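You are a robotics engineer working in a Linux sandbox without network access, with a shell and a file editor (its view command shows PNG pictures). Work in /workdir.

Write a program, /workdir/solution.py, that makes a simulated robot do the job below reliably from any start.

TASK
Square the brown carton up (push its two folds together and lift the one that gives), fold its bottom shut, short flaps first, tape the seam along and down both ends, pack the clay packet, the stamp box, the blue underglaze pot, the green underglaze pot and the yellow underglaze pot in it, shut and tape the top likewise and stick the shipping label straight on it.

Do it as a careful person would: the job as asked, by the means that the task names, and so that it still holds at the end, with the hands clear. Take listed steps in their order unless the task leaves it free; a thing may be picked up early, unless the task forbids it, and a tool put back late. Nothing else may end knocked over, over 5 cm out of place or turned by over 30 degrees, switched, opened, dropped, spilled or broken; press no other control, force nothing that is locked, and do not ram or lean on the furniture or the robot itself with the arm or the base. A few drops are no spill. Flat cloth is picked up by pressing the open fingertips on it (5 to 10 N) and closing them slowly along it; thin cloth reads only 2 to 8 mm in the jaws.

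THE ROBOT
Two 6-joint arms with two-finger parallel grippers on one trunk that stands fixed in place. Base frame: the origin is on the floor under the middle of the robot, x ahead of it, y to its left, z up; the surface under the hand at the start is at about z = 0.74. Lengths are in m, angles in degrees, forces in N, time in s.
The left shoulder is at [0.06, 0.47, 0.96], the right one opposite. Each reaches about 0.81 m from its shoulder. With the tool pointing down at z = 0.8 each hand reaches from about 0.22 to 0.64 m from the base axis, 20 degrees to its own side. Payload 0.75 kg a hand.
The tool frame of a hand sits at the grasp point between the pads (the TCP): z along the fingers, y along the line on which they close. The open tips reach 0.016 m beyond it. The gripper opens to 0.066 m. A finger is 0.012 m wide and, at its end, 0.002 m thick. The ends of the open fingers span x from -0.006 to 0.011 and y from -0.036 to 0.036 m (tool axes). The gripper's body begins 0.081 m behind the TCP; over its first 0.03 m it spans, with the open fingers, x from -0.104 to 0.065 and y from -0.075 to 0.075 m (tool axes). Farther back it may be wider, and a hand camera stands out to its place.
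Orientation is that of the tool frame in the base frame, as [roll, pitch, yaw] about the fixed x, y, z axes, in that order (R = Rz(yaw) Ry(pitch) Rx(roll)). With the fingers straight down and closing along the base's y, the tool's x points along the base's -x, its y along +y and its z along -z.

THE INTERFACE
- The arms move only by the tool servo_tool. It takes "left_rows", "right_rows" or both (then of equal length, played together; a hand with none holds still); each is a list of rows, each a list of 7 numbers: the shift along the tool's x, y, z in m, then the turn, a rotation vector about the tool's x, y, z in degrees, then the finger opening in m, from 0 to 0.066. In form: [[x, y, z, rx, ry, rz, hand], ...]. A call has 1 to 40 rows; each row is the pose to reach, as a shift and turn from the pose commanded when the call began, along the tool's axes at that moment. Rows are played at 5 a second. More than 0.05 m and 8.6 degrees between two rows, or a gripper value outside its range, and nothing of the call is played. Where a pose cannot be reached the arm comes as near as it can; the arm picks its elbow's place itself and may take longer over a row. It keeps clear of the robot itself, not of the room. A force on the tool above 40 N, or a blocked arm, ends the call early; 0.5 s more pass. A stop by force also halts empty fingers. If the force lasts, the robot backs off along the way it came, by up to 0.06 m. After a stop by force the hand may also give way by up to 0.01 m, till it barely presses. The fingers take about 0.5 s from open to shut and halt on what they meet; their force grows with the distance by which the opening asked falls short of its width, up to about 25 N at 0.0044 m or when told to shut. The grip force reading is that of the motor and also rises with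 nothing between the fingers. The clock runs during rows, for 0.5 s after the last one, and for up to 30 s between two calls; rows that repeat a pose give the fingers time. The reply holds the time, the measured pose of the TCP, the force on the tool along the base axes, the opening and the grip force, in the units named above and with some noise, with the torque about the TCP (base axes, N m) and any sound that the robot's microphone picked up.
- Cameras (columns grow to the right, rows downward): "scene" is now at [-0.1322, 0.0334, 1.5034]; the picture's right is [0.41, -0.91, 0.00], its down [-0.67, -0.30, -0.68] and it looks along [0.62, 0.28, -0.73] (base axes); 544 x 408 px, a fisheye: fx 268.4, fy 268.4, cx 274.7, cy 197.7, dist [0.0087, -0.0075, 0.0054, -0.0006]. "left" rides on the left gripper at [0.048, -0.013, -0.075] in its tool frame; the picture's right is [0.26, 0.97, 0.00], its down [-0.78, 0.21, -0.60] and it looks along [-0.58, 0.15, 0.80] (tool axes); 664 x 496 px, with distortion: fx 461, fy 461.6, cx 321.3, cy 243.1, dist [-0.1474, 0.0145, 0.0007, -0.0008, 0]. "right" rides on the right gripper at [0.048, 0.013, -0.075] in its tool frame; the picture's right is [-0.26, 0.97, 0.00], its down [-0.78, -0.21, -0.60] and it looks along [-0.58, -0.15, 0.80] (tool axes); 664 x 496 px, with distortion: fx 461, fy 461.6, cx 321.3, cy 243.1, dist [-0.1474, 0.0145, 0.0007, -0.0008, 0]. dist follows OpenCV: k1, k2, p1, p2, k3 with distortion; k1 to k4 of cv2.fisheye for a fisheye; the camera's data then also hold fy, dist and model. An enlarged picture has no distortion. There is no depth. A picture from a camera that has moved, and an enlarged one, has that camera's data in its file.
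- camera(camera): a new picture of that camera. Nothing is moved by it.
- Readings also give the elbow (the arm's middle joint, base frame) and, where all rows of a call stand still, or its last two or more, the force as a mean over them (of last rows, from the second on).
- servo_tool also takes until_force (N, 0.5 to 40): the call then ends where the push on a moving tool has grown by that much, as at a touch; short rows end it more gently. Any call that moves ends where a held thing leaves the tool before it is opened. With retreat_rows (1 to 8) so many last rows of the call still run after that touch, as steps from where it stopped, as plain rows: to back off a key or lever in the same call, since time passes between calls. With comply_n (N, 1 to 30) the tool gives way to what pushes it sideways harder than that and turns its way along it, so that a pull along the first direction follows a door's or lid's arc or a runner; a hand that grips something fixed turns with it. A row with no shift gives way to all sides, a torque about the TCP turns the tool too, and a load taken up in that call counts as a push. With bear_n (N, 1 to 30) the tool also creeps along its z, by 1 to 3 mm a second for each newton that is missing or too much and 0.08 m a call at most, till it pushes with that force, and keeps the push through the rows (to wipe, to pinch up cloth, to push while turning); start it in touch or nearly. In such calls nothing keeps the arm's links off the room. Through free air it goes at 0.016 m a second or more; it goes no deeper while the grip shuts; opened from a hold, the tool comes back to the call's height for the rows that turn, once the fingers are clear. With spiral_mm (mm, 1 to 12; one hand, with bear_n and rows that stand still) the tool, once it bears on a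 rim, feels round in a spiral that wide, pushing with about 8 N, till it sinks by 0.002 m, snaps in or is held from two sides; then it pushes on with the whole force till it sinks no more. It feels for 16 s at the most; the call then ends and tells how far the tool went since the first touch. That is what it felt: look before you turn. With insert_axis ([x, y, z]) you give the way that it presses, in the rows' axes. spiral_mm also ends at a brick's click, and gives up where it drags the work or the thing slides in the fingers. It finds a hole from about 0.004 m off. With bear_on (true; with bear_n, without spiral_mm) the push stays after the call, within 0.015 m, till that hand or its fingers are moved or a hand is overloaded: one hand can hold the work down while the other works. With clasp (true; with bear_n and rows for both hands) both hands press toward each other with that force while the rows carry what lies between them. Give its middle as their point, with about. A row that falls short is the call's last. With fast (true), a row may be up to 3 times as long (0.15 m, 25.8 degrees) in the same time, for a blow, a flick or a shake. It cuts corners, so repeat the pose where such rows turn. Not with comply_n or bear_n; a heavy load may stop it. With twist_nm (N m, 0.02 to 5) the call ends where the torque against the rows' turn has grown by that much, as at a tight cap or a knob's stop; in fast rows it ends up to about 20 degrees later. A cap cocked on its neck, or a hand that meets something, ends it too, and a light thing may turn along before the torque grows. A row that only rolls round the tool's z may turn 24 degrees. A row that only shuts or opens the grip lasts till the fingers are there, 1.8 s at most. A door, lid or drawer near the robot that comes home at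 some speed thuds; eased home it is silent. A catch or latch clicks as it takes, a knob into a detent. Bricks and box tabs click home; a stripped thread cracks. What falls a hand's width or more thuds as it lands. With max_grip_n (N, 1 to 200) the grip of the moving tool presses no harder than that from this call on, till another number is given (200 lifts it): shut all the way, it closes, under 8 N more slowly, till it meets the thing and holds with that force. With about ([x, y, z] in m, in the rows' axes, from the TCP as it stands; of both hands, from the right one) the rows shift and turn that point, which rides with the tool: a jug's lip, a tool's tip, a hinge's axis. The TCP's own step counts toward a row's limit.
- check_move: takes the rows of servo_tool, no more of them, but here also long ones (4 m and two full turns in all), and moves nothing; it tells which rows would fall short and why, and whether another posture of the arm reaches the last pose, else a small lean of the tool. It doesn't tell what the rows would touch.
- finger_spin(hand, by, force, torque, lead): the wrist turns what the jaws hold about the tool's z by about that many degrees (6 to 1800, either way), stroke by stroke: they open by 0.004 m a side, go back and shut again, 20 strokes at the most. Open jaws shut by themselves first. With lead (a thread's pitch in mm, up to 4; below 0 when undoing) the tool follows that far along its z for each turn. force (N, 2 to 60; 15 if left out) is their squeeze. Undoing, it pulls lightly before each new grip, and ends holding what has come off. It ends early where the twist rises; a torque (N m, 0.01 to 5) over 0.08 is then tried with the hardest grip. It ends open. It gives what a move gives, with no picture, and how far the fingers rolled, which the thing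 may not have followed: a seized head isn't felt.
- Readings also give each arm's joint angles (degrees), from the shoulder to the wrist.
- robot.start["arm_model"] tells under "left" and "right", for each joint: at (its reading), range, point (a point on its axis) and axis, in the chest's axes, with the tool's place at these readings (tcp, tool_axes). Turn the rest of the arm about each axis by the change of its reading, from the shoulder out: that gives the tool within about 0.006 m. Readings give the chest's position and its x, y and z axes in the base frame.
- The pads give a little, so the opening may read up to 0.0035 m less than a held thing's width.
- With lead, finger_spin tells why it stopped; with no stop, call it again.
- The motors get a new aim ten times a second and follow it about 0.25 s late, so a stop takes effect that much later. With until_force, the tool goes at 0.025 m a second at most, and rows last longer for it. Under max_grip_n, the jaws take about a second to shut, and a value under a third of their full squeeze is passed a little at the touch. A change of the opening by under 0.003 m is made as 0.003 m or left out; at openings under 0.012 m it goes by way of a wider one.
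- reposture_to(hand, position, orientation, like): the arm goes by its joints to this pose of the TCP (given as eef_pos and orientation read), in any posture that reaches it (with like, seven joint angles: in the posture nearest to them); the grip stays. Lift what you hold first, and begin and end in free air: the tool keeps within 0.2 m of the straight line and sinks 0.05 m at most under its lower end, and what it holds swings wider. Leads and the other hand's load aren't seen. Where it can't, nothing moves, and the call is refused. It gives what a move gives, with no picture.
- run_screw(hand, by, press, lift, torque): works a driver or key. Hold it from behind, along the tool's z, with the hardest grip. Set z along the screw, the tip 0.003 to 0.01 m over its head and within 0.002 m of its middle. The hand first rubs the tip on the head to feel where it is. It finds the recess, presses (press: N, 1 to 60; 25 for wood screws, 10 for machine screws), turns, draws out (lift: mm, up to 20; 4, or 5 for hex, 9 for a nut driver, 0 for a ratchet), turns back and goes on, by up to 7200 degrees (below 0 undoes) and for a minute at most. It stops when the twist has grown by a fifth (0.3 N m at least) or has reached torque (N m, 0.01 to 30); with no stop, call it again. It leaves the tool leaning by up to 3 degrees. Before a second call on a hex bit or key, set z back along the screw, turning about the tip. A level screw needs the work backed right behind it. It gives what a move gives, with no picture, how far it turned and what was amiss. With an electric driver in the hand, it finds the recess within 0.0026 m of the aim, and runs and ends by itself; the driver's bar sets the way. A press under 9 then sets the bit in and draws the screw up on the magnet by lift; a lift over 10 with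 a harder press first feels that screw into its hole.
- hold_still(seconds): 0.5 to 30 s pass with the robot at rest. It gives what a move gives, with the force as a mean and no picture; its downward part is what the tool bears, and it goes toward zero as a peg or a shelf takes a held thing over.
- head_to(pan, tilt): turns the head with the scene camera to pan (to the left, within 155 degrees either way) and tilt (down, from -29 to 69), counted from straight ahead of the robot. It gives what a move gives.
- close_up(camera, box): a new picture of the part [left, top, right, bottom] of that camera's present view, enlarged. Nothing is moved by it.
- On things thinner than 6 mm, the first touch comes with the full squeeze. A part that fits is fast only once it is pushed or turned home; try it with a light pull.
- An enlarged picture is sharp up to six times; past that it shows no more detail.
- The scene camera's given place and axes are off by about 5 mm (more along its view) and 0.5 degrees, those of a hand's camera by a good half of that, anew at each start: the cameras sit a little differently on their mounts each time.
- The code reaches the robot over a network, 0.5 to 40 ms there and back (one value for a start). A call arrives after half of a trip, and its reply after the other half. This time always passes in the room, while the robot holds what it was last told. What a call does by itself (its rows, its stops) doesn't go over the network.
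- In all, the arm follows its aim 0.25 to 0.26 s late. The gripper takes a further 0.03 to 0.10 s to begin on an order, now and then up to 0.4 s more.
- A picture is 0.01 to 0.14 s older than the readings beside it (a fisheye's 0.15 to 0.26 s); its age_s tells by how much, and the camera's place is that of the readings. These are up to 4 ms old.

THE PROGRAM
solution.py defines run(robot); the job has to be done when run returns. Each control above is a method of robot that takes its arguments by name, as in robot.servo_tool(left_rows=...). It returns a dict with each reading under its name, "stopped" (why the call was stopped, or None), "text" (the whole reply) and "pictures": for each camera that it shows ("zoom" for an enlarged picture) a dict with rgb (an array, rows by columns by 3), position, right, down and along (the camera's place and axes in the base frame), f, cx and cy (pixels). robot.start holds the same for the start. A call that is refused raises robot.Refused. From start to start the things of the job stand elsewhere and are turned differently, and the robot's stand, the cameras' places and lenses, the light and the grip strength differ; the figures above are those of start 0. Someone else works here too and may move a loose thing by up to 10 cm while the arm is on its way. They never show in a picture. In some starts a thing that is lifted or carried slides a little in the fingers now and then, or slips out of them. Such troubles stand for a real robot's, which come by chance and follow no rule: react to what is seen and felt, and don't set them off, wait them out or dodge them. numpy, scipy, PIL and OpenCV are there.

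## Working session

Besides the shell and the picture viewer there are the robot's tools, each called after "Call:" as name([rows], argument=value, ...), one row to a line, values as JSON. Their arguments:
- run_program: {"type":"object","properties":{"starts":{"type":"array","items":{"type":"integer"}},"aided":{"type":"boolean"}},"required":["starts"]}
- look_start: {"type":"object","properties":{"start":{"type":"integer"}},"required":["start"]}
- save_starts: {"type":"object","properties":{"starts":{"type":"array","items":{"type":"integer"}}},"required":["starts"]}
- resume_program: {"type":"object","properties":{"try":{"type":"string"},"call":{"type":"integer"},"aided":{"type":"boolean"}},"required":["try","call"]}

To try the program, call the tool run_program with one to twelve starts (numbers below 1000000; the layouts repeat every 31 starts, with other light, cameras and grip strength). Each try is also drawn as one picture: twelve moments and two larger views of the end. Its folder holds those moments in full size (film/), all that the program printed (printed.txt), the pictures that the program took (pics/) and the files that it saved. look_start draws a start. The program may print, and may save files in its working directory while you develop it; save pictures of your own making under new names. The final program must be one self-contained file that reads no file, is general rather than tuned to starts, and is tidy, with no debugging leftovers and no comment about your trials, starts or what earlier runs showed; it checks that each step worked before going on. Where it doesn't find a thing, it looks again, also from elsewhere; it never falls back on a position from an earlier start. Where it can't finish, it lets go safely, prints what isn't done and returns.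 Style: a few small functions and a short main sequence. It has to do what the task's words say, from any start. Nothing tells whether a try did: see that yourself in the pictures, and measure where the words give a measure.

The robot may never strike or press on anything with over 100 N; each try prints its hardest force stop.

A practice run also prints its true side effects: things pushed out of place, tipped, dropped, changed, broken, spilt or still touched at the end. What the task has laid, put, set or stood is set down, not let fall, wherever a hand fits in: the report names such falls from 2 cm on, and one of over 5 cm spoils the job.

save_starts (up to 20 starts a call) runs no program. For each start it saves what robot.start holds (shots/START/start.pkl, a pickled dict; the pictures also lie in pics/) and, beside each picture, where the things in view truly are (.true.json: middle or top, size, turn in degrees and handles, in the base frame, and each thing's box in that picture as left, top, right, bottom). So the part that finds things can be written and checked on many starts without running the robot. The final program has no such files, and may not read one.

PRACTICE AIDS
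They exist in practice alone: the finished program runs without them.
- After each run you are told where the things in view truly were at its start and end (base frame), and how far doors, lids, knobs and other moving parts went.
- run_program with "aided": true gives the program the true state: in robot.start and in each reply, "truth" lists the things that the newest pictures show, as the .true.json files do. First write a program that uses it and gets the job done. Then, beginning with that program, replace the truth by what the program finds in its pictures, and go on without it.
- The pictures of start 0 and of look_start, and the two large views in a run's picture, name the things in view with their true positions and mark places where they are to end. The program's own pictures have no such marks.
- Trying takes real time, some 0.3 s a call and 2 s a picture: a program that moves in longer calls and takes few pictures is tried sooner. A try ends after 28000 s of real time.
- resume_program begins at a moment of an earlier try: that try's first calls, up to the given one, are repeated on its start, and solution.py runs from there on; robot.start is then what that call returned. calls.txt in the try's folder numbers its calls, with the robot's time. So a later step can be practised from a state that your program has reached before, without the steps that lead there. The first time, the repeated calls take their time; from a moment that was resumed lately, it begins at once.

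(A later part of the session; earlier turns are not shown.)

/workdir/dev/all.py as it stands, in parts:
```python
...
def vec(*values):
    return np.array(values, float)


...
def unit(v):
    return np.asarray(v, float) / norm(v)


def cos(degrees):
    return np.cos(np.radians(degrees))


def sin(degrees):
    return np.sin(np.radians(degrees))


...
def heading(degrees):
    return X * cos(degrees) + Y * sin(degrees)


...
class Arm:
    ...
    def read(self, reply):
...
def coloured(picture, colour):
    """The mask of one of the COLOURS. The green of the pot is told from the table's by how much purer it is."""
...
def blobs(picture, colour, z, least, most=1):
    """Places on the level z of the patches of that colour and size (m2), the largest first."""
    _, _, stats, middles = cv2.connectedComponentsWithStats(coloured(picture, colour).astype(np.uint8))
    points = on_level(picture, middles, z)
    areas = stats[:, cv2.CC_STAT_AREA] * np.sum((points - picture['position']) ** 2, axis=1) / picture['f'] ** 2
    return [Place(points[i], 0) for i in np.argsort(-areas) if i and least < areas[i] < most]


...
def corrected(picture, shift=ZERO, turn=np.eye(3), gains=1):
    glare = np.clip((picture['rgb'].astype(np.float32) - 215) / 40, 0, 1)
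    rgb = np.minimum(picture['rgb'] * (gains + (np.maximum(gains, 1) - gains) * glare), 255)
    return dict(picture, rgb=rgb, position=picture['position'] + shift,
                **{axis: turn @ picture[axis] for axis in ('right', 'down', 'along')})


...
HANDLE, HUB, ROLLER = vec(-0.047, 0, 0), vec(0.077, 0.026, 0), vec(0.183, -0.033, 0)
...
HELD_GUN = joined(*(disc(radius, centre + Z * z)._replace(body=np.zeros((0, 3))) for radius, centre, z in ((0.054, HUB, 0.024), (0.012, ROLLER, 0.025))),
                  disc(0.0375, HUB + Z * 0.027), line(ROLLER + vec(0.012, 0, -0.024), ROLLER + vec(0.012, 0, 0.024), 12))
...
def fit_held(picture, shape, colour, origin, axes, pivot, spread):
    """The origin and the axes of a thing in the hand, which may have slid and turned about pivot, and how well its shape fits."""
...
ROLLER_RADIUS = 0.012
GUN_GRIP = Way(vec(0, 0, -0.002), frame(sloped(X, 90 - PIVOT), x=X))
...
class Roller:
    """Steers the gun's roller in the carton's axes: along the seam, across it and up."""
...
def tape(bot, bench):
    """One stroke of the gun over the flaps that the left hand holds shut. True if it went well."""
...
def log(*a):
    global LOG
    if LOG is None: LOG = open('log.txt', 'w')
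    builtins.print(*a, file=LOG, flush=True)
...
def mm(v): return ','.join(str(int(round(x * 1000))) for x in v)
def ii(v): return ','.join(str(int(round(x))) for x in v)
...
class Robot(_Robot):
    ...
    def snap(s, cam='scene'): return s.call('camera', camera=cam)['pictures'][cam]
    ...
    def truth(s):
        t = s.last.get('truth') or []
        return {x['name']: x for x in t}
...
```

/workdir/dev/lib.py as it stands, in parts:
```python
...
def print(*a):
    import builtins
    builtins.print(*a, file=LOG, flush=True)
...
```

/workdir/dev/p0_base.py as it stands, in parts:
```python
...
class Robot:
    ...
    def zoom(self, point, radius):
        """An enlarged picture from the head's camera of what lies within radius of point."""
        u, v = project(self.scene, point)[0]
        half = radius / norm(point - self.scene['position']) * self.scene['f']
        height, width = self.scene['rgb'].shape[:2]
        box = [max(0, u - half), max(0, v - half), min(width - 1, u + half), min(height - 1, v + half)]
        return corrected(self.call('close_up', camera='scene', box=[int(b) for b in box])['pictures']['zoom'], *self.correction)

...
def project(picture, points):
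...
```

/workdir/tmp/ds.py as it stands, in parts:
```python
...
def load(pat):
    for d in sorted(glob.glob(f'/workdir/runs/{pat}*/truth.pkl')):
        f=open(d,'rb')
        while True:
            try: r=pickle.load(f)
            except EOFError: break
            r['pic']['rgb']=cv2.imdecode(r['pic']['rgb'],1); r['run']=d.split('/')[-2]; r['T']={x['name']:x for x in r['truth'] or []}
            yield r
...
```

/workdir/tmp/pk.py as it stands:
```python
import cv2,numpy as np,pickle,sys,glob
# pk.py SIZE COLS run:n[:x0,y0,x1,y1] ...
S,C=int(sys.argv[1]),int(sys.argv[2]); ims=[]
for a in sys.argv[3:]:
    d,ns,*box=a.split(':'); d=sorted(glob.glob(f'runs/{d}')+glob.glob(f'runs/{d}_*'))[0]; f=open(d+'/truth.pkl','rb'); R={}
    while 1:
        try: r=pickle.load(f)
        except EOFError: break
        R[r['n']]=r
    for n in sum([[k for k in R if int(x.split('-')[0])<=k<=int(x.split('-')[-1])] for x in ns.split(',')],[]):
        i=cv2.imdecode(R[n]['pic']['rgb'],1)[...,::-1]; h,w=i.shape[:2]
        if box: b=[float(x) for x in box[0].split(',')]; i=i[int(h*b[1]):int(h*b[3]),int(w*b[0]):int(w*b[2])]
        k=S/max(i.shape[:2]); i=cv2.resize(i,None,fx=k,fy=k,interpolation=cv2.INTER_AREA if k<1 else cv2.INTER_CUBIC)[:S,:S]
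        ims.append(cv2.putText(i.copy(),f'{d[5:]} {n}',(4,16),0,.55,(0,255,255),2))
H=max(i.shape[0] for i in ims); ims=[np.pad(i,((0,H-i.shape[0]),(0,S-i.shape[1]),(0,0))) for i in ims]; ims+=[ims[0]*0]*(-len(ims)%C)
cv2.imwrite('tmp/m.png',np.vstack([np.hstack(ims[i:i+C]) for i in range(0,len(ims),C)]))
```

View /workdir/tmp/m.png

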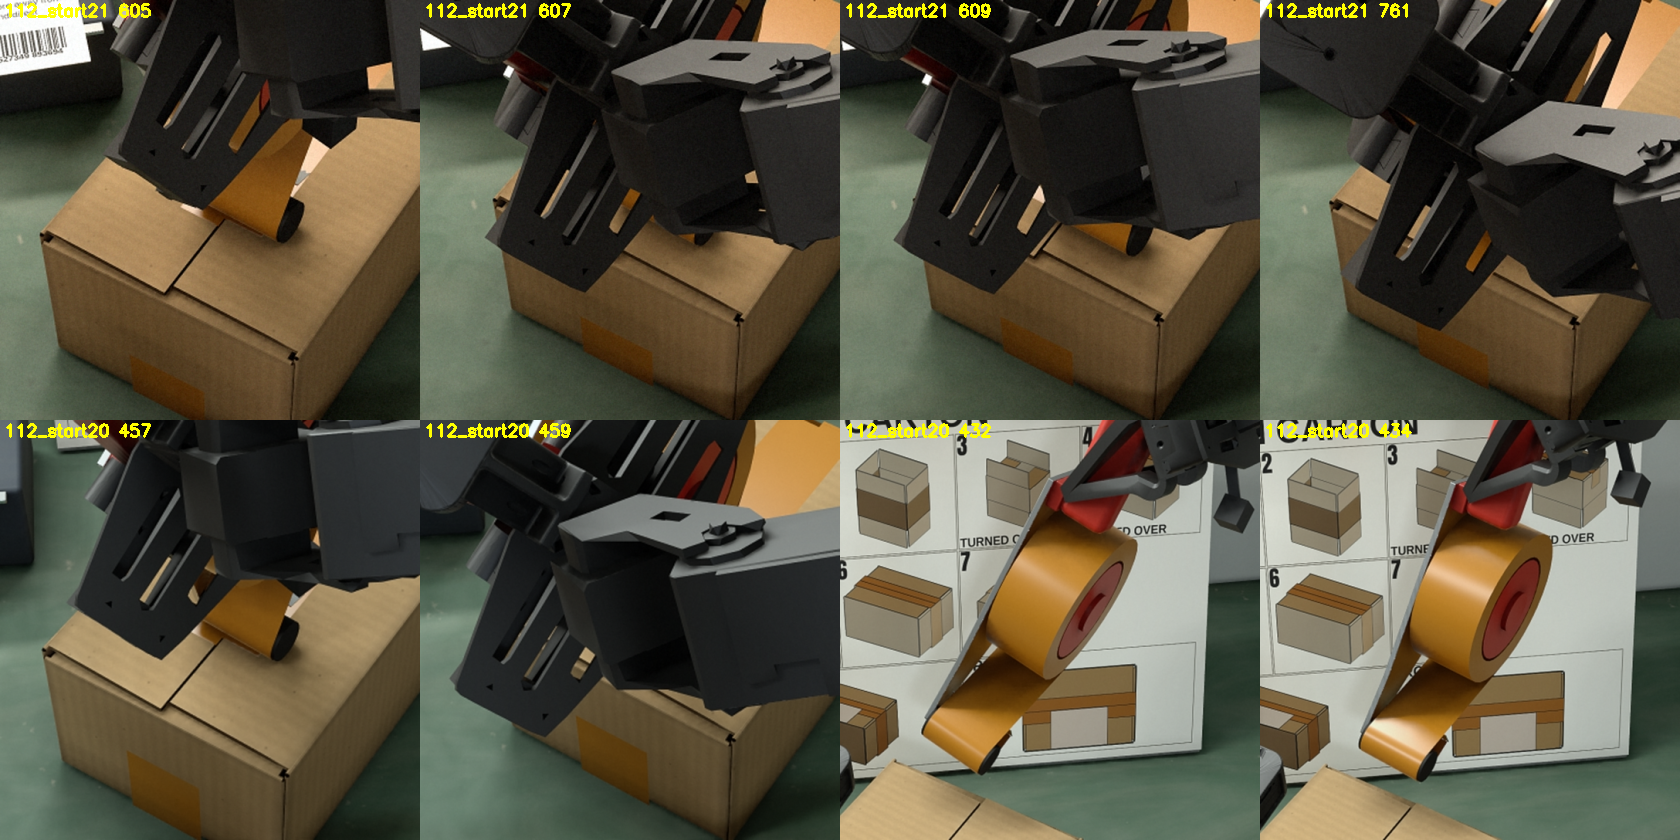

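```bash
cd /workdir; cat dev/b.sh; for s in 21 20 5 22; do sed -n '/## long2/,$p' runs/112_start$s/log.txt | grep -B1 "^   gun [0-9]" | grep -v "^--" | head -2| cut -c1-100; done; cat dev/e25.py | head -30
```

```text
#!/bin/bash
# b.sh NAME [RUN:CALL ...]   (the state that matches the resumed readings is picked)
cd /workdir; n=$1; shift; cat dev/p?_*.py dev/dbg.py > dev/all.py; cat dev/all.py dev/$n.py > solution.py
if [ -n "$1" ]; then python3 - "$@" <<'PY'
import sys,glob,pickle
out=[]
for a in sys.argv[1:]:
    r,c=a.split(':'); d=sorted(glob.glob(f'/workdir/runs/{r}*'))[0]
    f=open(d+'/state.pkl','rb'); st=[]
    while True:
        try: st.append(pickle.load(f))
        except EOFError: break
    out.append([x for x in st if x['n']==int(c)][-1]); print(d,c,out[-1]['mem'].get('step'))
open('/workdir/solution.py','a').write(f'\nRESUME = {pickle.dumps(out)!r}\n')
PY
fi
python3 -m py_compile solution.py
568 box 380,-105,851 139 skew 1 err 1,0 -1,-1 90,92,91,94 bt=89 ft=90 lb=90 lt=92 rt=94
   gun 451,-652,769 -7 0,0,0 0
421 box 398,-99,851 139 skew 1 err 2,2 0,-2 90,93,91,94 bt=90 ft=90 lb=90 lt=91 rt=95
   gun 429,-605,769 27 0,0,0 0
443 box 392,-90,851 143 skew 1 err 0,1 0,-1 91,92,91,93 bb=90 bt=91 fb=90 ft=88 lb=90 lt=94 rt=102
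   gun 410,-498,769 6 0,0,0 3
410 box 386,-99,851 138 skew 1 err -1,3 0,-2 90,92,91,93 bb=90 bt=90 fb=90 ft=88 lb=90 lt=91
   gun 419,-484,769 -16 0,0,0 0
def main(b):
    b.quiet=False; B=b.bench
    play=Robot.play
    def p2(s,steps,options):
        for i in range(0,len(steps),6):
            r=play(s,steps[i:i+6],options)
            s.snap('right'); T=s.truth(); log('     ',*[(k[13:],mm(t['centre']),t.get('now')) for k,t in T.items() if k.endswith('right wall')])
        return r
    f=Robot.fly
    def fly(s,*a): f(s,*a); s.k=getattr(s,'k',0)+1; Robot.play=p2 if s.k==2 else play
    Robot.fly=fly
    def an(s): raise Failure('x')
    Robot.angles=an
    overfold(b, Folds(b, B.tube), B.tube.angle, 5)
```

```bash
cd /workdir; cat > dev/e26.py <<'E'
def main(b):
    b.quiet=True; B=b.bench
    go=Roller.go
    def g(s,*poses,**k):
        out=[]
        for p in poses:
            out+=go(s,p,**k)
            if p[:3] in ((0.124,0.022,30),(0.137,0.012,28),(0.137,-0.007,24),(0.126,-0.014,23),(-0.155,0.04,115),(-0.15,-0.042,134),(0.06,ROLLER_RADIUS,67)): b.zoom(s.aim,.11); b.snap('right'); log('pic',b.n)
        return out
    Roller.go=g
    log(tape(b,B))
E
dev/b.sh e26 112_start21:568 112_start20:421 112_start5:443
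```

```text
/workdir/runs/112_start21 568 long2
/workdir/runs/112_start20 421 long2
/workdir/runs/112_start5 443 long2
```

Call:
resume_program(try="112_start21", call=568, aided=true)

```text
start 21: the program ran to its end; ended at 1302 s after 80 calls; force stops 0; side effects: none; picture: runs/113_start21/film.png
truly, at the start (base frame, m): brown carton middle [0.469, -0.26, 0.742], turned -88.0 degrees; clay packet middle [0.362, 0.066, 0.759], turned 47.0 degrees; brown carton inside top [0.419, -0.262, 0.818], turned -88.0 degrees; stamp box middle [0.623, -0.131, 0.756], turned 47.0 degrees; blue underglaze pot middle [0.469, -0.029, 0.763], turned -80.0 degrees; green underglaze pot middle [0.464, 0.092, 0.763], turned -90.0 degrees; yellow underglaze pot middle [0.319, -0.051, 0.763], turned 22.0 degrees; shipping label middle [0.553, 0.03, 0.815], turned -86.0 degrees; brown carton back wall middle [0.474, -0.41, 0.751], turned to 178.0 degrees (shut 90.0, open 0.0); brown carton back bottom flap middle [0.381, -0.414, 0.751], turned to 0.0 degrees (shut 90.0, open 0.0); brown carton back top flap middle [0.568, -0.407, 0.751], turned to 0.0 degrees (shut 90.0, open 0.0); brown carton left wall middle [0.467, -0.225, 0.748], turned to 2.0 degrees (shut 90.0, open 0.0); brown carton front bottom flap middle [0.375, -0.264, 0.742], turned to 0.0 degrees (shut 90.0, open 0.0); brown carton left bottom flap middle [0.377, -0.229, 0.748], turned to 0.0 degrees (shut 90.0, open 0.0); brown carton front top flap middle [0.562, -0.257, 0.742], turned to 0.0 degrees (shut 90.0, open 0.0); brown carton left top flap middle [0.557, -0.222, 0.748], turned to 0.0 degrees (shut 90.0, open 0.0)
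truly, at the end (base frame, m): brown carton middle [0.427, -0.046, 0.797], turned -40.0 degrees; clay packet middle [0.332, -0.032, 0.766], turned 142.0 degrees; brown carton inside top [0.378, -0.105, 0.748], turned -40.0 degrees; stamp box middle [0.458, -0.145, 0.763], turned 142.0 degrees; blue underglaze pot middle [0.427, -0.086, 0.769], turned -10.0 degrees; green underglaze pot middle [0.385, -0.107, 0.767], turned -39.0 degrees; yellow underglaze pot middle [0.384, -0.053, 0.769], turned 77.0 degrees; shipping label middle [0.553, 0.03, 0.815], turned -86.0 degrees; red tape gun middle [0.5, -0.636, 0.769], turned -7.0 degrees; brown carton front top flap middle [0.403, -0.075, 0.853], turned to 90.4 degrees (shut 90.0, open 0.0); brown carton left top flap middle [0.325, -0.058, 0.847], turned to 92.7 degrees (shut 90.0, open 0.0); brown carton back top flap middle [0.357, -0.138, 0.853], turned to 90.4 degrees (shut 90.0, open 0.0); brown carton left wall middle [0.294, -0.035, 0.797], turned to 87.6 degrees (shut 90.0, open 0.0); label feeder middle [0.579, 0.032, 0.777], turned -86.0 degrees; brown carton front bottom flap middle [0.403, -0.075, 0.742], turned to 90.0 degrees (shut 90.0, open 0.0); brown carton left bottom flap middle [0.325, -0.058, 0.745], turned to 89.7 degrees (shut 90.0, open 0.0)
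truly, parts that move: brown carton back wall turns from 90 (shut) to 0 (open) degrees: 178 at the start, 45 to 178 on the way, 92.4 at the end; brown carton back bottom flap turns from 90 (shut) to 0 (open) degrees: 0 at the start, -35.7 to 90.5 on the way, 90 at the end; brown carton back top flap turns from 90 (shut) to 0 (open) degrees: 0 at the start, -32.2 to 90.4 on the way, 90.4 at the end; brown carton left wall turns from 90 (shut) to 0 (open) degrees: 2 at the start, 2 to 135 on the way, 87.6 at the end; brown carton front bottom flap turns from 90 (shut) to 0 (open) degrees: 0 at the start, -30.2 to 90.4 on the way, 90 at the end; brown carton left bottom flap turns from 90 (shut) to 0 (open) degrees: 0 at the start, -2.6 to 151 on the way, 89.7 at the end; brown carton front top flap turns from 90 (shut) to 0 (open) degrees: 0 at the start, -116.8 to 90.5 on the way, 90.4 at the end; brown carton left top flap turns from 90 (shut) to 0 (open) degrees: 0 at the start, -84.7 to 146.5 on the way, 92.7 at the end
```

Call:
resume_program(try="112_start20", call=421, aided=true)

```text
start 20: the program ran to its end; ended at 974 s after 74 calls; force stops 0; side effects: none; picture: runs/114_start20/film.png
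truly, at the start (base frame, m): clay packet middle [0.383, 0.138, 0.759], turned -95.0 degrees; brown carton inside top [0.254, -0.195, 0.818], turned -85.0 degrees; stamp box middle [0.445, 0.024, 0.756], turned 112.0 degrees; blue underglaze pot middle [0.277, 0.11, 0.763], turned 5.0 degrees; green underglaze pot middle [0.341, 0.037, 0.763], turned -67.0 degrees; yellow underglaze pot middle [0.493, -0.101, 0.763], turned 43.0 degrees; shipping label middle [0.545, 0.101, 0.815], turned -92.0 degrees; brown carton left wall middle [0.3, -0.155, 0.748], turned to 2.0 degrees (shut 90.0, open 0.0); brown carton front top flap middle [0.397, -0.182, 0.742], turned to 0.0 degrees (shut 90.0, open 0.0); brown carton left top flap middle [0.39, -0.147, 0.748], turned to 0.0 degrees (shut 90.0, open 0.0); brown carton back wall middle [0.316, -0.34, 0.751], turned to 178.0 degrees (shut 90.0, open 0.0); brown carton back top flap middle [0.409, -0.331, 0.751], turned to 0.0 degrees (shut 90.0, open 0.0); brown carton left bottom flap middle [0.21, -0.163, 0.748], turned to 0.0 degrees (shut 90.0, open 0.0); brown carton back bottom flap middle [0.223, -0.348, 0.751], turned to 0.0 degrees (shut 90.0, open 0.0); label feeder middle [0.571, 0.1, 0.777], turned -92.0 degrees; leaflet middle [0.713, -0.191, 0.873], turned -91.0 degrees
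truly, at the end (base frame, m): brown carton middle [0.445, -0.042, 0.797], turned -41.0 degrees; clay packet middle [0.352, -0.024, 0.766], turned -39.0 degrees; brown carton inside top [0.394, -0.1, 0.748], turned -41.0 degrees; stamp box middle [0.475, -0.128, 0.763], turned 140.0 degrees; green underglaze pot middle [0.402, -0.088, 0.766], turned -13.0 degrees; shipping label middle [0.545, 0.101, 0.815], turned -92.0 degrees; red tape gun middle [0.464, -0.566, 0.769], turned 27.0 degrees; brown carton front top flap middle [0.42, -0.071, 0.853], turned to 90.4 degrees (shut 90.0, open 0.0); brown carton left top flap middle [0.342, -0.052, 0.848], turned to 90.9 degrees (shut 90.0, open 0.0); brown carton left wall middle [0.312, -0.028, 0.797], turned to 87.6 degrees (shut 90.0, open 0.0); label feeder middle [0.571, 0.1, 0.777], turned -92.0 degrees; brown carton back top flap middle [0.374, -0.133, 0.853], turned to 90.3 degrees (shut 90.0, open 0.0); brown carton left bottom flap middle [0.342, -0.052, 0.745], turned to 89.7 degrees (shut 90.0, open 0.0); brown carton back wall middle [0.349, -0.162, 0.797], turned to 92.4 degrees (shut 90.0, open 0.0); leaflet middle [0.713, -0.191, 0.873], turned -91.0 degrees
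truly, parts that move: brown carton left wall turns from 90 (shut) to 0 (open) degrees: 2 at the start, 2 to 135 on the way, 87.6 at the end; brown carton front top flap turns from 90 (shut) to 0 (open) degrees: 0 at the start, -116.4 to 90.4 on the way, 90.4 at the end; brown carton left top flap turns from 90 (shut) to 0 (open) degrees: 0 at the start, -84.6 to 146.5 on the way, 90.9 at the end; brown carton back wall turns from 90 (shut) to 0 (open) degrees: 178 at the start, 45 to 178 on the way, 92.4 at the end; brown carton back top flap turns from 90 (shut) to 0 (open) degrees: 0 at the start, -30 to 90.4 on the way, 90.3 at the end; brown carton left bottom flap turns from 90 (shut) to 0 (open) degrees: 0 at the start, -1.8 to 158.9 on the way, 89.7 at the end; brown carton back bottom flap turns from 90 (shut) to 0 (open) degrees: 0 at the start, -35.7 to 90.5 on the way, 90 at the end; brown carton right top flap turns from 90 (shut) to 0 (open) degrees: 94.6 at the start, 94.6 to 94.6 on the way, 94.6 at the end
```

```bash
cd /workdir; for r in 113_start21 114_start20; do grep -B1 "^pic" runs/$r/log.txt | grep -v "^--" | cut -c1-70 | paste - - ; done; a=$(grep "^pic" runs/113_start21/log.txt | tail -6 | awk '{printf "%d,",$2-1}'); b=$(grep "^pic" runs/113_start21/log.txt | tail -6 | awk '{printf "%d,",$2}'); python3 tmp/pk.py 330 6 113_start21:${a%,} 113_start21:${b%,}
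```

```text
-155,40 115 pv 6 0 true -161,2,39 be 115 ln 0 f 5,-6,-6 l:112,0,-57	pic 586
-150,-42 134 pv 6 0 true -155,4,-40 be 134 ln 0 f 6,-6,-4 l:112,0,-57	pic 589
60,12 67,1,9 pv 2 -2 true 48,-8,11 be 65 ln -2 f -3,-3,7 l:112,0,-57	pic 610
124,22 30 pv 0 -2 true 99,0,23 be 28 ln 10 f 0,0,-2 l:112,0,-57	pic 623
137,12 28 pv 0 -2 true 109,-1,14 be 25 ln 9 f -5,-4,-4 l:112,0,-57	pic 628
137,-7 24 pv 0 -3 true 106,5,12 be 19 ln 10 f -4,-4,3 l:112,0,-57	pic 631
126,-14 23,-6 pv 0 -3 true 64,2,10 be 16 ln 7 f 5,5,-4 l:112,0,-57	pic 635
-155,40 115 pv 13 1 true -158,-3,42 be 116 ln 0 f 6,-7,-7 l:112,-2,-57	pic 438
-150,-42 134 pv 13 1 true -151,-4,-40 be 135 ln 0 f 8,-7,-4 l:112,-2,-	pic 441
60,12 67,1,9 pv 3 1 true 64,-10,11 be 67 ln 0 f -2,-3,5 l:112,-2,-57	pic 462
124,22 30 pv 0 1 true 118,-4,26 be 30 ln 13 f -4,-4,-2 l:112,-2,-57	pic 471
137,12 28 pv 0 0 true 130,-3,18 be 28 ln 13 f -5,-3,-3 l:112,-2,-57	pic 476
137,-7 24 pv -1 0 true 129,-4,-1 be 24 ln 13 f -4,-3,-3 l:112,-2,-57	pic 479
126,-14 23,-6 pv -1 3 true 127,-4,-2 be 24 ln 13 f 12,2,-4 l:112,-2,-5	pic 483
```

View /workdir/tmp/m.png

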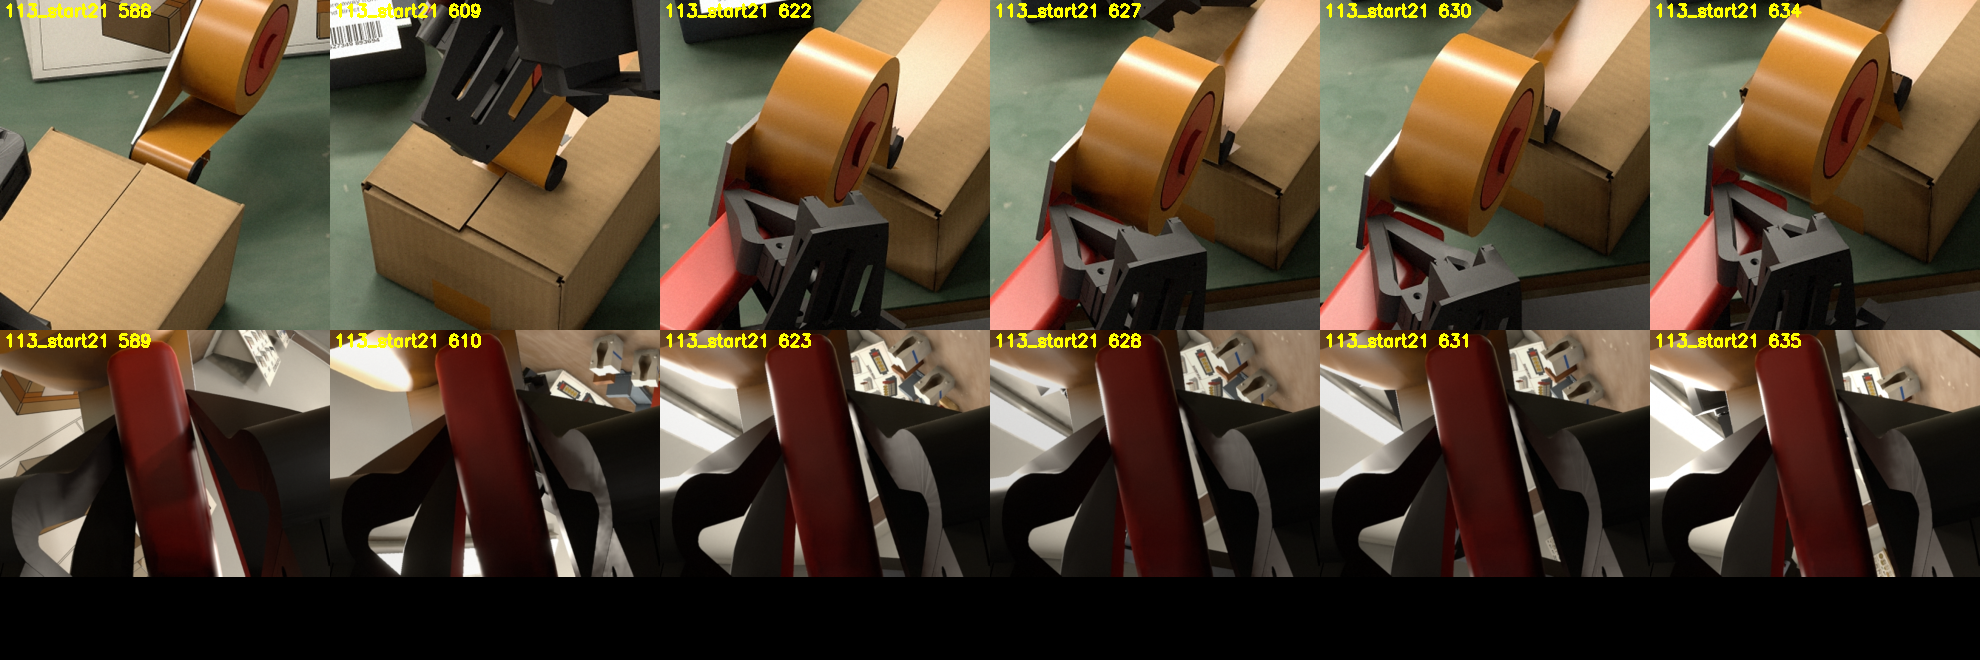

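```bash
cd /workdir; cat > tmp/ra.py <<'E'
import sys,glob,pickle
exec(open('dev/all.py').read())
def recs(d):
    f=open(d+'/truth.pkl','rb')
    while True:
        try: yield pickle.load(f)
        except EOFError: return
def true_gun(r):
    g={x['name']:x for x in r['truth'] or []}.get('red tape gun')
    if not g: return
    p,R,w,q=r['arms'][1]
    h=np.array(g['handles'][0]); d=unit(np.array(g['centre'])-h); G0=R@GUN_GRIP.R.T; gz=unit(np.cross(d,G0[:,1])); gx=cos(11)*d-sin(11)*np.cross(gz,d); gy=np.cross(gz,gx)
    return h+gx*.235+gy*ROLLER[1],h,np.column_stack([gx,gy,gz])
if __name__=='__main__':
  for a in sys.argv[1:]:
    d=glob.glob('runs/'+a+'*')[0]; last=0; out=[]
    for r in recs(d):
        p,R,w,q=r['arms'][1]
        if r['cam']!='zoom' or not .015<w<.032 or not true_gun(r): continue
        ro,h,A=true_gun(r); G0=R@GUN_GRIP.R.T
        pitch=np.degrees(np.arctan2(-G0[2,0],-G0[:,0]@heading(140)))
        e=(ro-(p+G0@(ROLLER-GUN_GRIP.p)))@G0; eh=(h-(p+G0@(vec(-.052,0,0)-GUN_GRIP.p)))
        if r['n']-last>25: print(*out); out=[a,r['n']]
        if not out[2:] or abs(pitch-lp)>12: out.append(f'{pitch:.0f}:{mm(e)}'); lp=pitch
        last=r['n']
    print(*out)
E
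python3 tmp/ra.py 113_start21 114_start20 112_start21 112_start20 112_start22 112_start5 112_start12
```

```text
113_start21 580 109:-3,5,-7 134:-8,1,-8 109:0,6,-22 93:3,-6,-11 74:15,1,1 30:25,1,12

114_start20 432 110:2,-3,-35 134:3,-5,-33 109:7,3,-33 93:7,-10,-23 74:9,-2,-8 30:8,-3,7

112_start21 183 110:-6,4,-6 92:2,-4,-3 73:11,-1,11
112_start21 253 110:-5,0,-13 93:3,-3,-10 73:12,-1,3
112_start21 332 110:-4,2,-7 96:0,-10,-3 81:7,-1,0 64:15,6,12
112_start21 580 110:-4,4,-7 93:1,-14,-11 74:14,2,-1
112_start21 654 110:-7,3,-17 93:2,-6,-12 73:14,2,5
112_start21 730 110:-5,4,-35 97:1,-5,-34 82:9,-4,-25 64:19,7,5
112_start21 804 110:-5,6,-27 93:4,-6,-18 73:15,3,-2

112_start20 190 110:3,-5,-36 97:6,-10,-31 82:8,-7,-23 65:9,0,-12
112_start20 432 110:2,-6,-39 95:5,-12,-31 80:6,-5,-29 63:8,3,-17
112_start20 499 110:2,-4,-36 95:7,-23,-29 80:11,-5,-28 63:13,2,-15
112_start20 566 110:2,-4,-40 96:3,-14,-34 81:5,-6,-31 63:8,3,-19
112_start20 634 110:2,-6,-37 92:5,-10,-31 73:8,-2,-18

112_start22 171 109:-4,-1,-10 93:-3,-10,-10 74:0,-13,6
112_start22 421 110:-6,2,-11 92:-6,-13,-13 73:-3,-16,-7

112_start5 189 110:2,-9,-33 95:7,-13,-28 79:13,-5,-25 63:20,8,-14
112_start5 455 110:11,-11,-106

112_start12 206 110:-14,-5,-41 93:-5,-24,-28 72:14,2,-15
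```

```bash
cd /workdir; cat > tmp/rb.py <<'E'
import sys,glob,pickle,time
sys.argv,args=sys.argv[:1],sys.argv[1:]
exec(open('tmp/ra.py').read().split("if __name__")[0])
log=lambda *a:None
t,s=heading(139),heading(49); B=np.column_stack([t,s,Z]); ims=[]
for a in args:
    d=glob.glob('runs/'+a+'*')[0]
    for r in recs(d):
        p,R,w,q=r['arms'][1]
        if r['cam']!='zoom' or not .015<w<.032 or not true_gun(r): continue
        ro,h,A=true_gun(r); G0=R@GUN_GRIP.R.T
        pitch=np.degrees(np.arctan2(-G0[2,0],-G0[:,0]@heading(140)))
        if pitch>45: continue
        pic=corrected(dict(r['pic'],rgb=cv2.imdecode(r['pic']['rgb'],1)),*r['correction'])
        origin=p-G0@GUN_GRIP.p
        o,ax,sc=fit_held(pic,HELD_GUN,'red',origin,G0,GUN_GRIP.p,vec(.009,.006,.006,3,5,3))
        print(a,r['n'],round(pitch),'prior',mm((origin+G0@ROLLER-ro)@B),'fit',mm((o+ax@ROLLER-ro)@B),round(sc,2),'ray',ii(unit(ro-pic['position'])@B*10))
        im=np.uint8(pic['rgb']).copy()
        for u,v in project(pic,HELD_GUN.points@ax.T+o): cv2.circle(im,(int(u),int(v)),2,(0,255,255),-1)
        for u,v in project(pic,[ro,ro-s*.024]): cv2.circle(im,(int(u),int(v)),4,(255,0,255),-1)
        ims.append(cv2.resize(im,(400,400)))
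ims+=[ims[0]*0]*(-len(ims)%4)
cv2.imwrite('tmp/m.png',np.vstack([np.hstack(ims[i:i+4]) for i in range(0,len(ims),4)])[...,::-1])
E
python3 tmp/rb.py 113_start21 114_start20
```

```text
113_start21 622 30 prior 24,7,13 fit 11,22,17 0.51 ray -5,3,-8
113_start21 627 27 prior 25,8,12 fit -2,25,36 0.51 ray -5,3,-8
113_start21 630 22 prior 27,6,9 fit 7,21,22 0.52 ray -5,3,-8
113_start21 634 19 prior 27,9,7 fit 17,30,24 0.55 ray -5,3,-8
114_start20 470 30 prior 7,5,7 fit -21,11,46 0.44 ray -4,4,-8
114_start20 475 27 prior 8,5,6 fit -18,37,17 0.47 ray -4,4,-8
114_start20 478 23 prior 9,7,5 fit -2,36,15 0.51 ray -4,3,-8
114_start20 482 21 prior 4,10,14 fit 0,32,15 0.53 ray -4,3,-8
```

View /workdir/tmp/m.png

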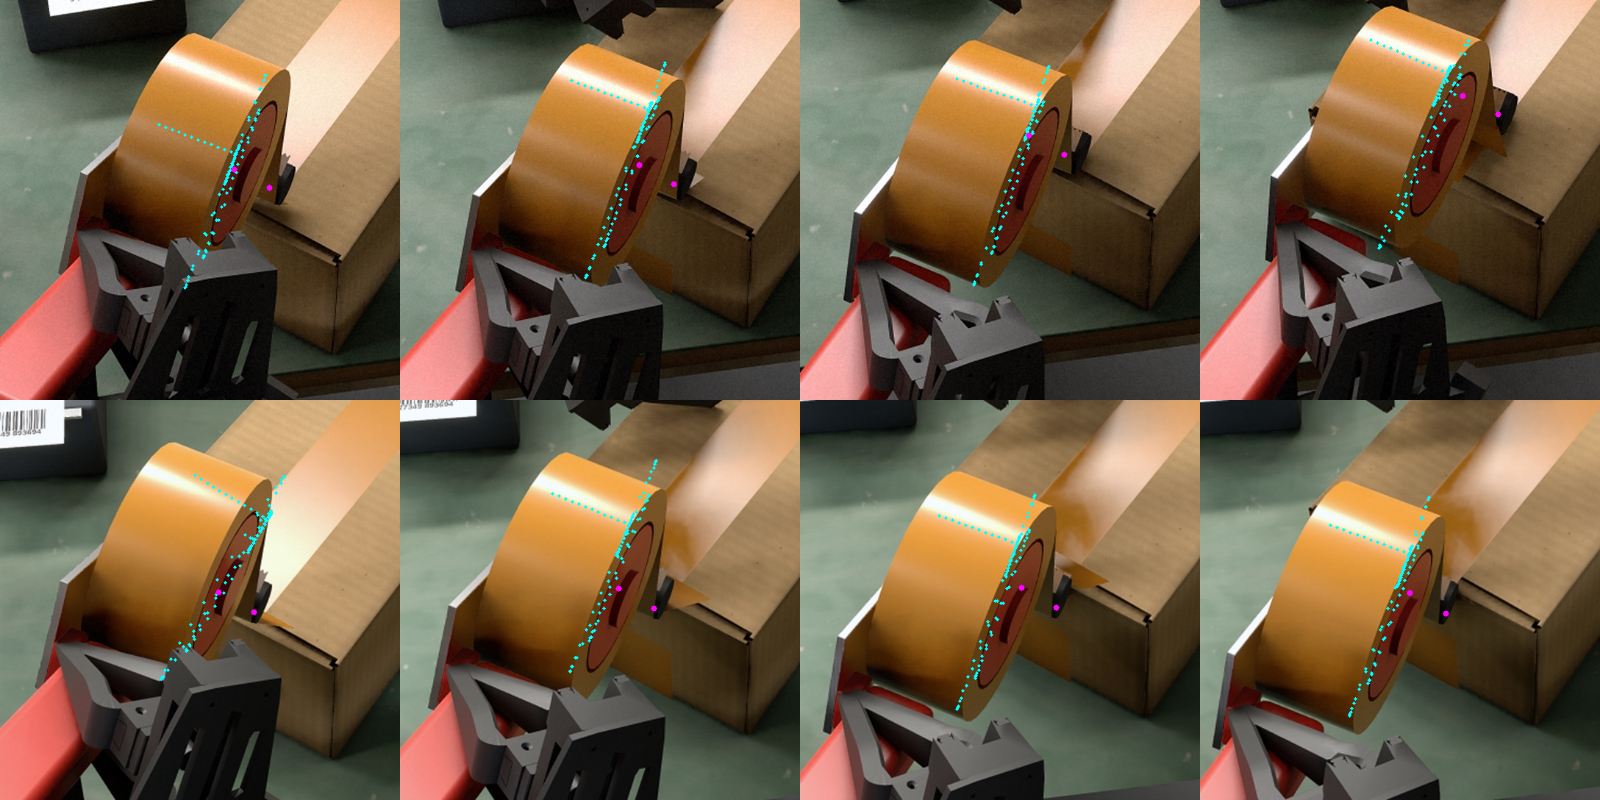

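```bash
cd /workdir; sed -n '/## long2/,$p' runs/112_start5/log.txt | sed -n '9,40p' | cut -c1-170; python3 tmp/pk.py 420 4 112_start5:444-470
```

```text
436 box 394,-92,851 143 skew 3 err 2,-1 0,1 39,97,88,91 bb=90 bt=90 ft=41 lb=90 lt=92 rt=96
   score 0.119 91,92,91,93
443 box 392,-90,851 143 skew 1 err 0,1 0,-1 91,92,91,93 bb=90 bt=91 fb=90 ft=88 lb=90 lt=94 rt=102
   gun 410,-498,769 6 0,0,0 3
   gun score 0.63
455 seen -134,88,147 held 68,-2,46 -10,31,0
   gun score 0.51
457 seen -86,6,71 held 47,9,50 -18,24,4
-155,40 115 pv 50 2 true -171,33,-63 be 108 ln 21 f 5,-6,-6 l:110,0,-57
-150,-42 134 pv 46 6 true -142,42,-89 be 131 ln 23 f 2,-5,18 l:110,0,-57
-126,-42 134 pv 47 4 true -141,45,-93 be 127 ln 25 f -8,1,18 l:110,0,-57
-125,-32 134,9 pv 56 1 true -132,62,-96 be 123 ln 29 f -12,2,9 l:110,0,-57
-125,8 130,8 pv 56 1 true -132,51,-92 be 119 ln 26 f -8,1,-8 l:110,0,-57
   again the tape has not taken hold
   strip False
   ! 469 seal>tape>put_gun_back stopped in row 7 (right hand): the force on the tool passed its limit at 48 N (the readings are from after the stop); the commanded pose i
469 R p467,-492,972 e0,0,0 r0,0,0 f-5,0,-2 w22 q-2,14,89,-3,81,170 |
   ! 470 seal>tape>put_gun_back stopped in row 5 (right hand): the force on the tool passed its limit at 48 N (the readings are from after the stop); the commanded pose i
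470 R p472,-496,974 e0,0,0 r0,0,0 f-2,1,-1 w22 q-2,11,92,-3,75,169 |
   score 0.091 94,85,56,89
475 box 391,-93,851 142 skew 1 err 0,0 0,-1 94,85,56,89 bt=54 rt=96
7,6 -17,-2 l:116,-18,-54 r:-107,-16,-54 L11,62,-10 e-15,-11,-1 R4,-67,58 e1,2,1 bt=54 fb=90 ft=41 lb=90 lt=88 lw=88 rt=96
4,6 -17,-2 l:116,-18,-54 r:-108,-17,-54 L10,62,-9 e-14,-11,0 R5,-45,44 e0,0,-4 bt=54 fb=90 ft=41 lb=90 lt=88 lw=88 rt=96
6,0 -29,0 l:116,-17,-54 r:-108,-12,-54 L15,42,55 e-25,-17,-3 R5,-29,12 e0,0,7 bb=90 bt=90 ft=41 lt=92 lw=88 rb=90 rt=96
3,1 -12,0 l:116,-17,-54 r:-108,-12,-54 L11,36,45 e-11,-6,-5 R5,-29,12 e0,0,7 bb=90 bt=90 ft=41 lt=92 lw=88 rb=90 rt=96
1,1 1,0 l:116,-17,-54 r:-109,-12,-54 L4,33,32 e3,2,-2 R5,-29,12 e0,0,7 bb=90 bt=90 ft=42 lt=92 lw=88 rb=90 rt=96
 l:115,-16,-54 r:-109,-12,-54 L3,27,10 e5,2,6 R5,-29,11 e0,0,7 bb=90 bt=90 fb=90 ft=90 lt=92 lw=88 rt=96
   score 0.09 41,97,87,89
494 box 380,-101,851 143 skew 1 err 0,1 -1,-1 41,97,87,89 bb=90 bt=91 ft=42 lt=92 rb=90 rt=97
   score 0.118 91,93,92,94
501 box 380,-101,851 143 skew 1 err 0,1 -1,-1 91,93,92,94 bb=90 bt=91 fb=90 ft=88 lb=90 lt=95 rt=105
FAILURE the tape gun is not to be seen [('main', 2054), ('seal', 1603), ('tape', 1590), ('take_gun', 1426), ('see_gun', 841), ('find', 329)]
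```

View /workdir/tmp/m.png

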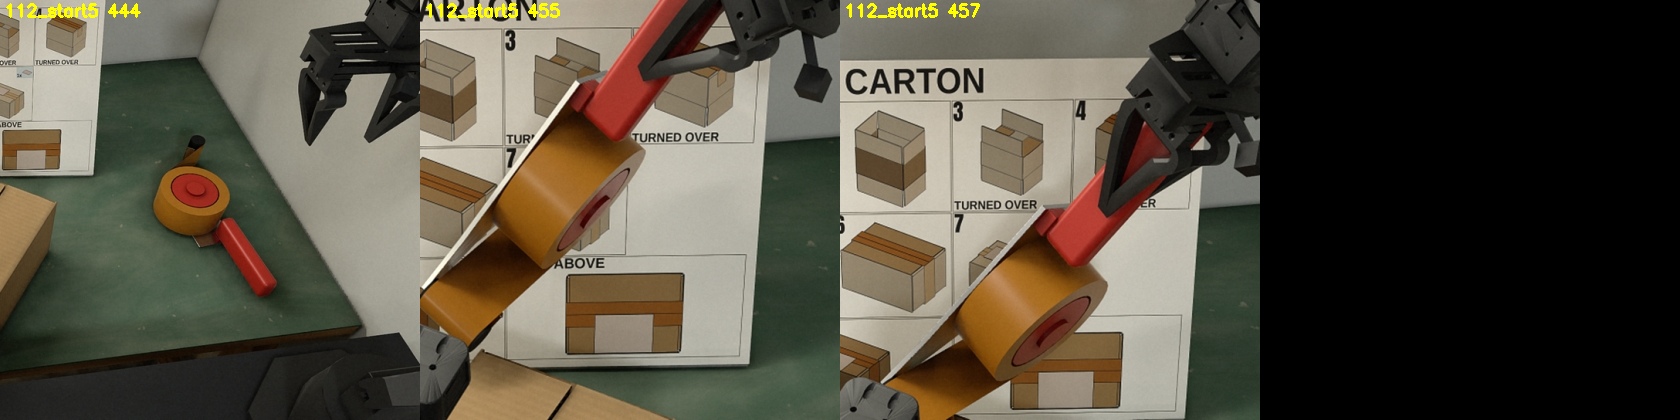

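```bash
cd /workdir; cat > tmp/rb.py <<'E'
import sys,glob,pickle,time
sys.argv,args=sys.argv[:1],sys.argv[1:]
exec(open('tmp/ra.py').read().split("if __name__")[0])
log=lambda *a:None
t,s=heading(139),heading(49); B=np.column_stack([t,s,Z]); ims=[]
for a in args:
    d=glob.glob('runs/'+a+'*')[0]
    for r in recs(d):
        p,R,w,q=r['arms'][1]
        if r['cam']!='zoom' or not .015<w<.032 or not true_gun(r): continue
        ro,h,A=true_gun(r); G0=R@GUN_GRIP.R.T
        pitch=np.degrees(np.arctan2(-G0[2,0],-G0[:,0]@heading(140)))
        if pitch>45: continue
        pic=corrected(dict(r['pic'],rgb=cv2.imdecode(r['pic']['rgb'],1)),*r['correction'])
        hub=ro+G0@(HUB+Z*.027-ROLLER)
        bl=blobs(pic,'red',hub[2],.0003)
        print(a,r['n'],round(pitch),[mm((x.p-hub)@B) for x in bl])
        im=np.uint8(pic['rgb']).copy(); im[coloured(pic,'red')]=(0,0,255)
        ims.append(cv2.resize(im,(300,300)))
ims+=[ims[0]*0]*(-len(ims)%4)
cv2.imwrite('tmp/m.png',np.vstack([np.hstack(ims[i:i+4]) for i in range(0,len(ims),4)])[...,::-1])
E
python3 tmp/rb.py 113_start21 114_start20
```

```text
113_start21 622 30 ['108,26,0']
113_start21 627 27 ['11,2,0', '88,38,0']
113_start21 630 22 ['12,-1,0', '85,27,0']
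113_start21 634 19 ['18,1,0', '93,28,0']
114_start20 470 30 ['102,28,0']
114_start20 475 27 ['89,29,0']
114_start20 478 23 ['74,37,0']
114_start20 482 21 ['71,37,0']
```

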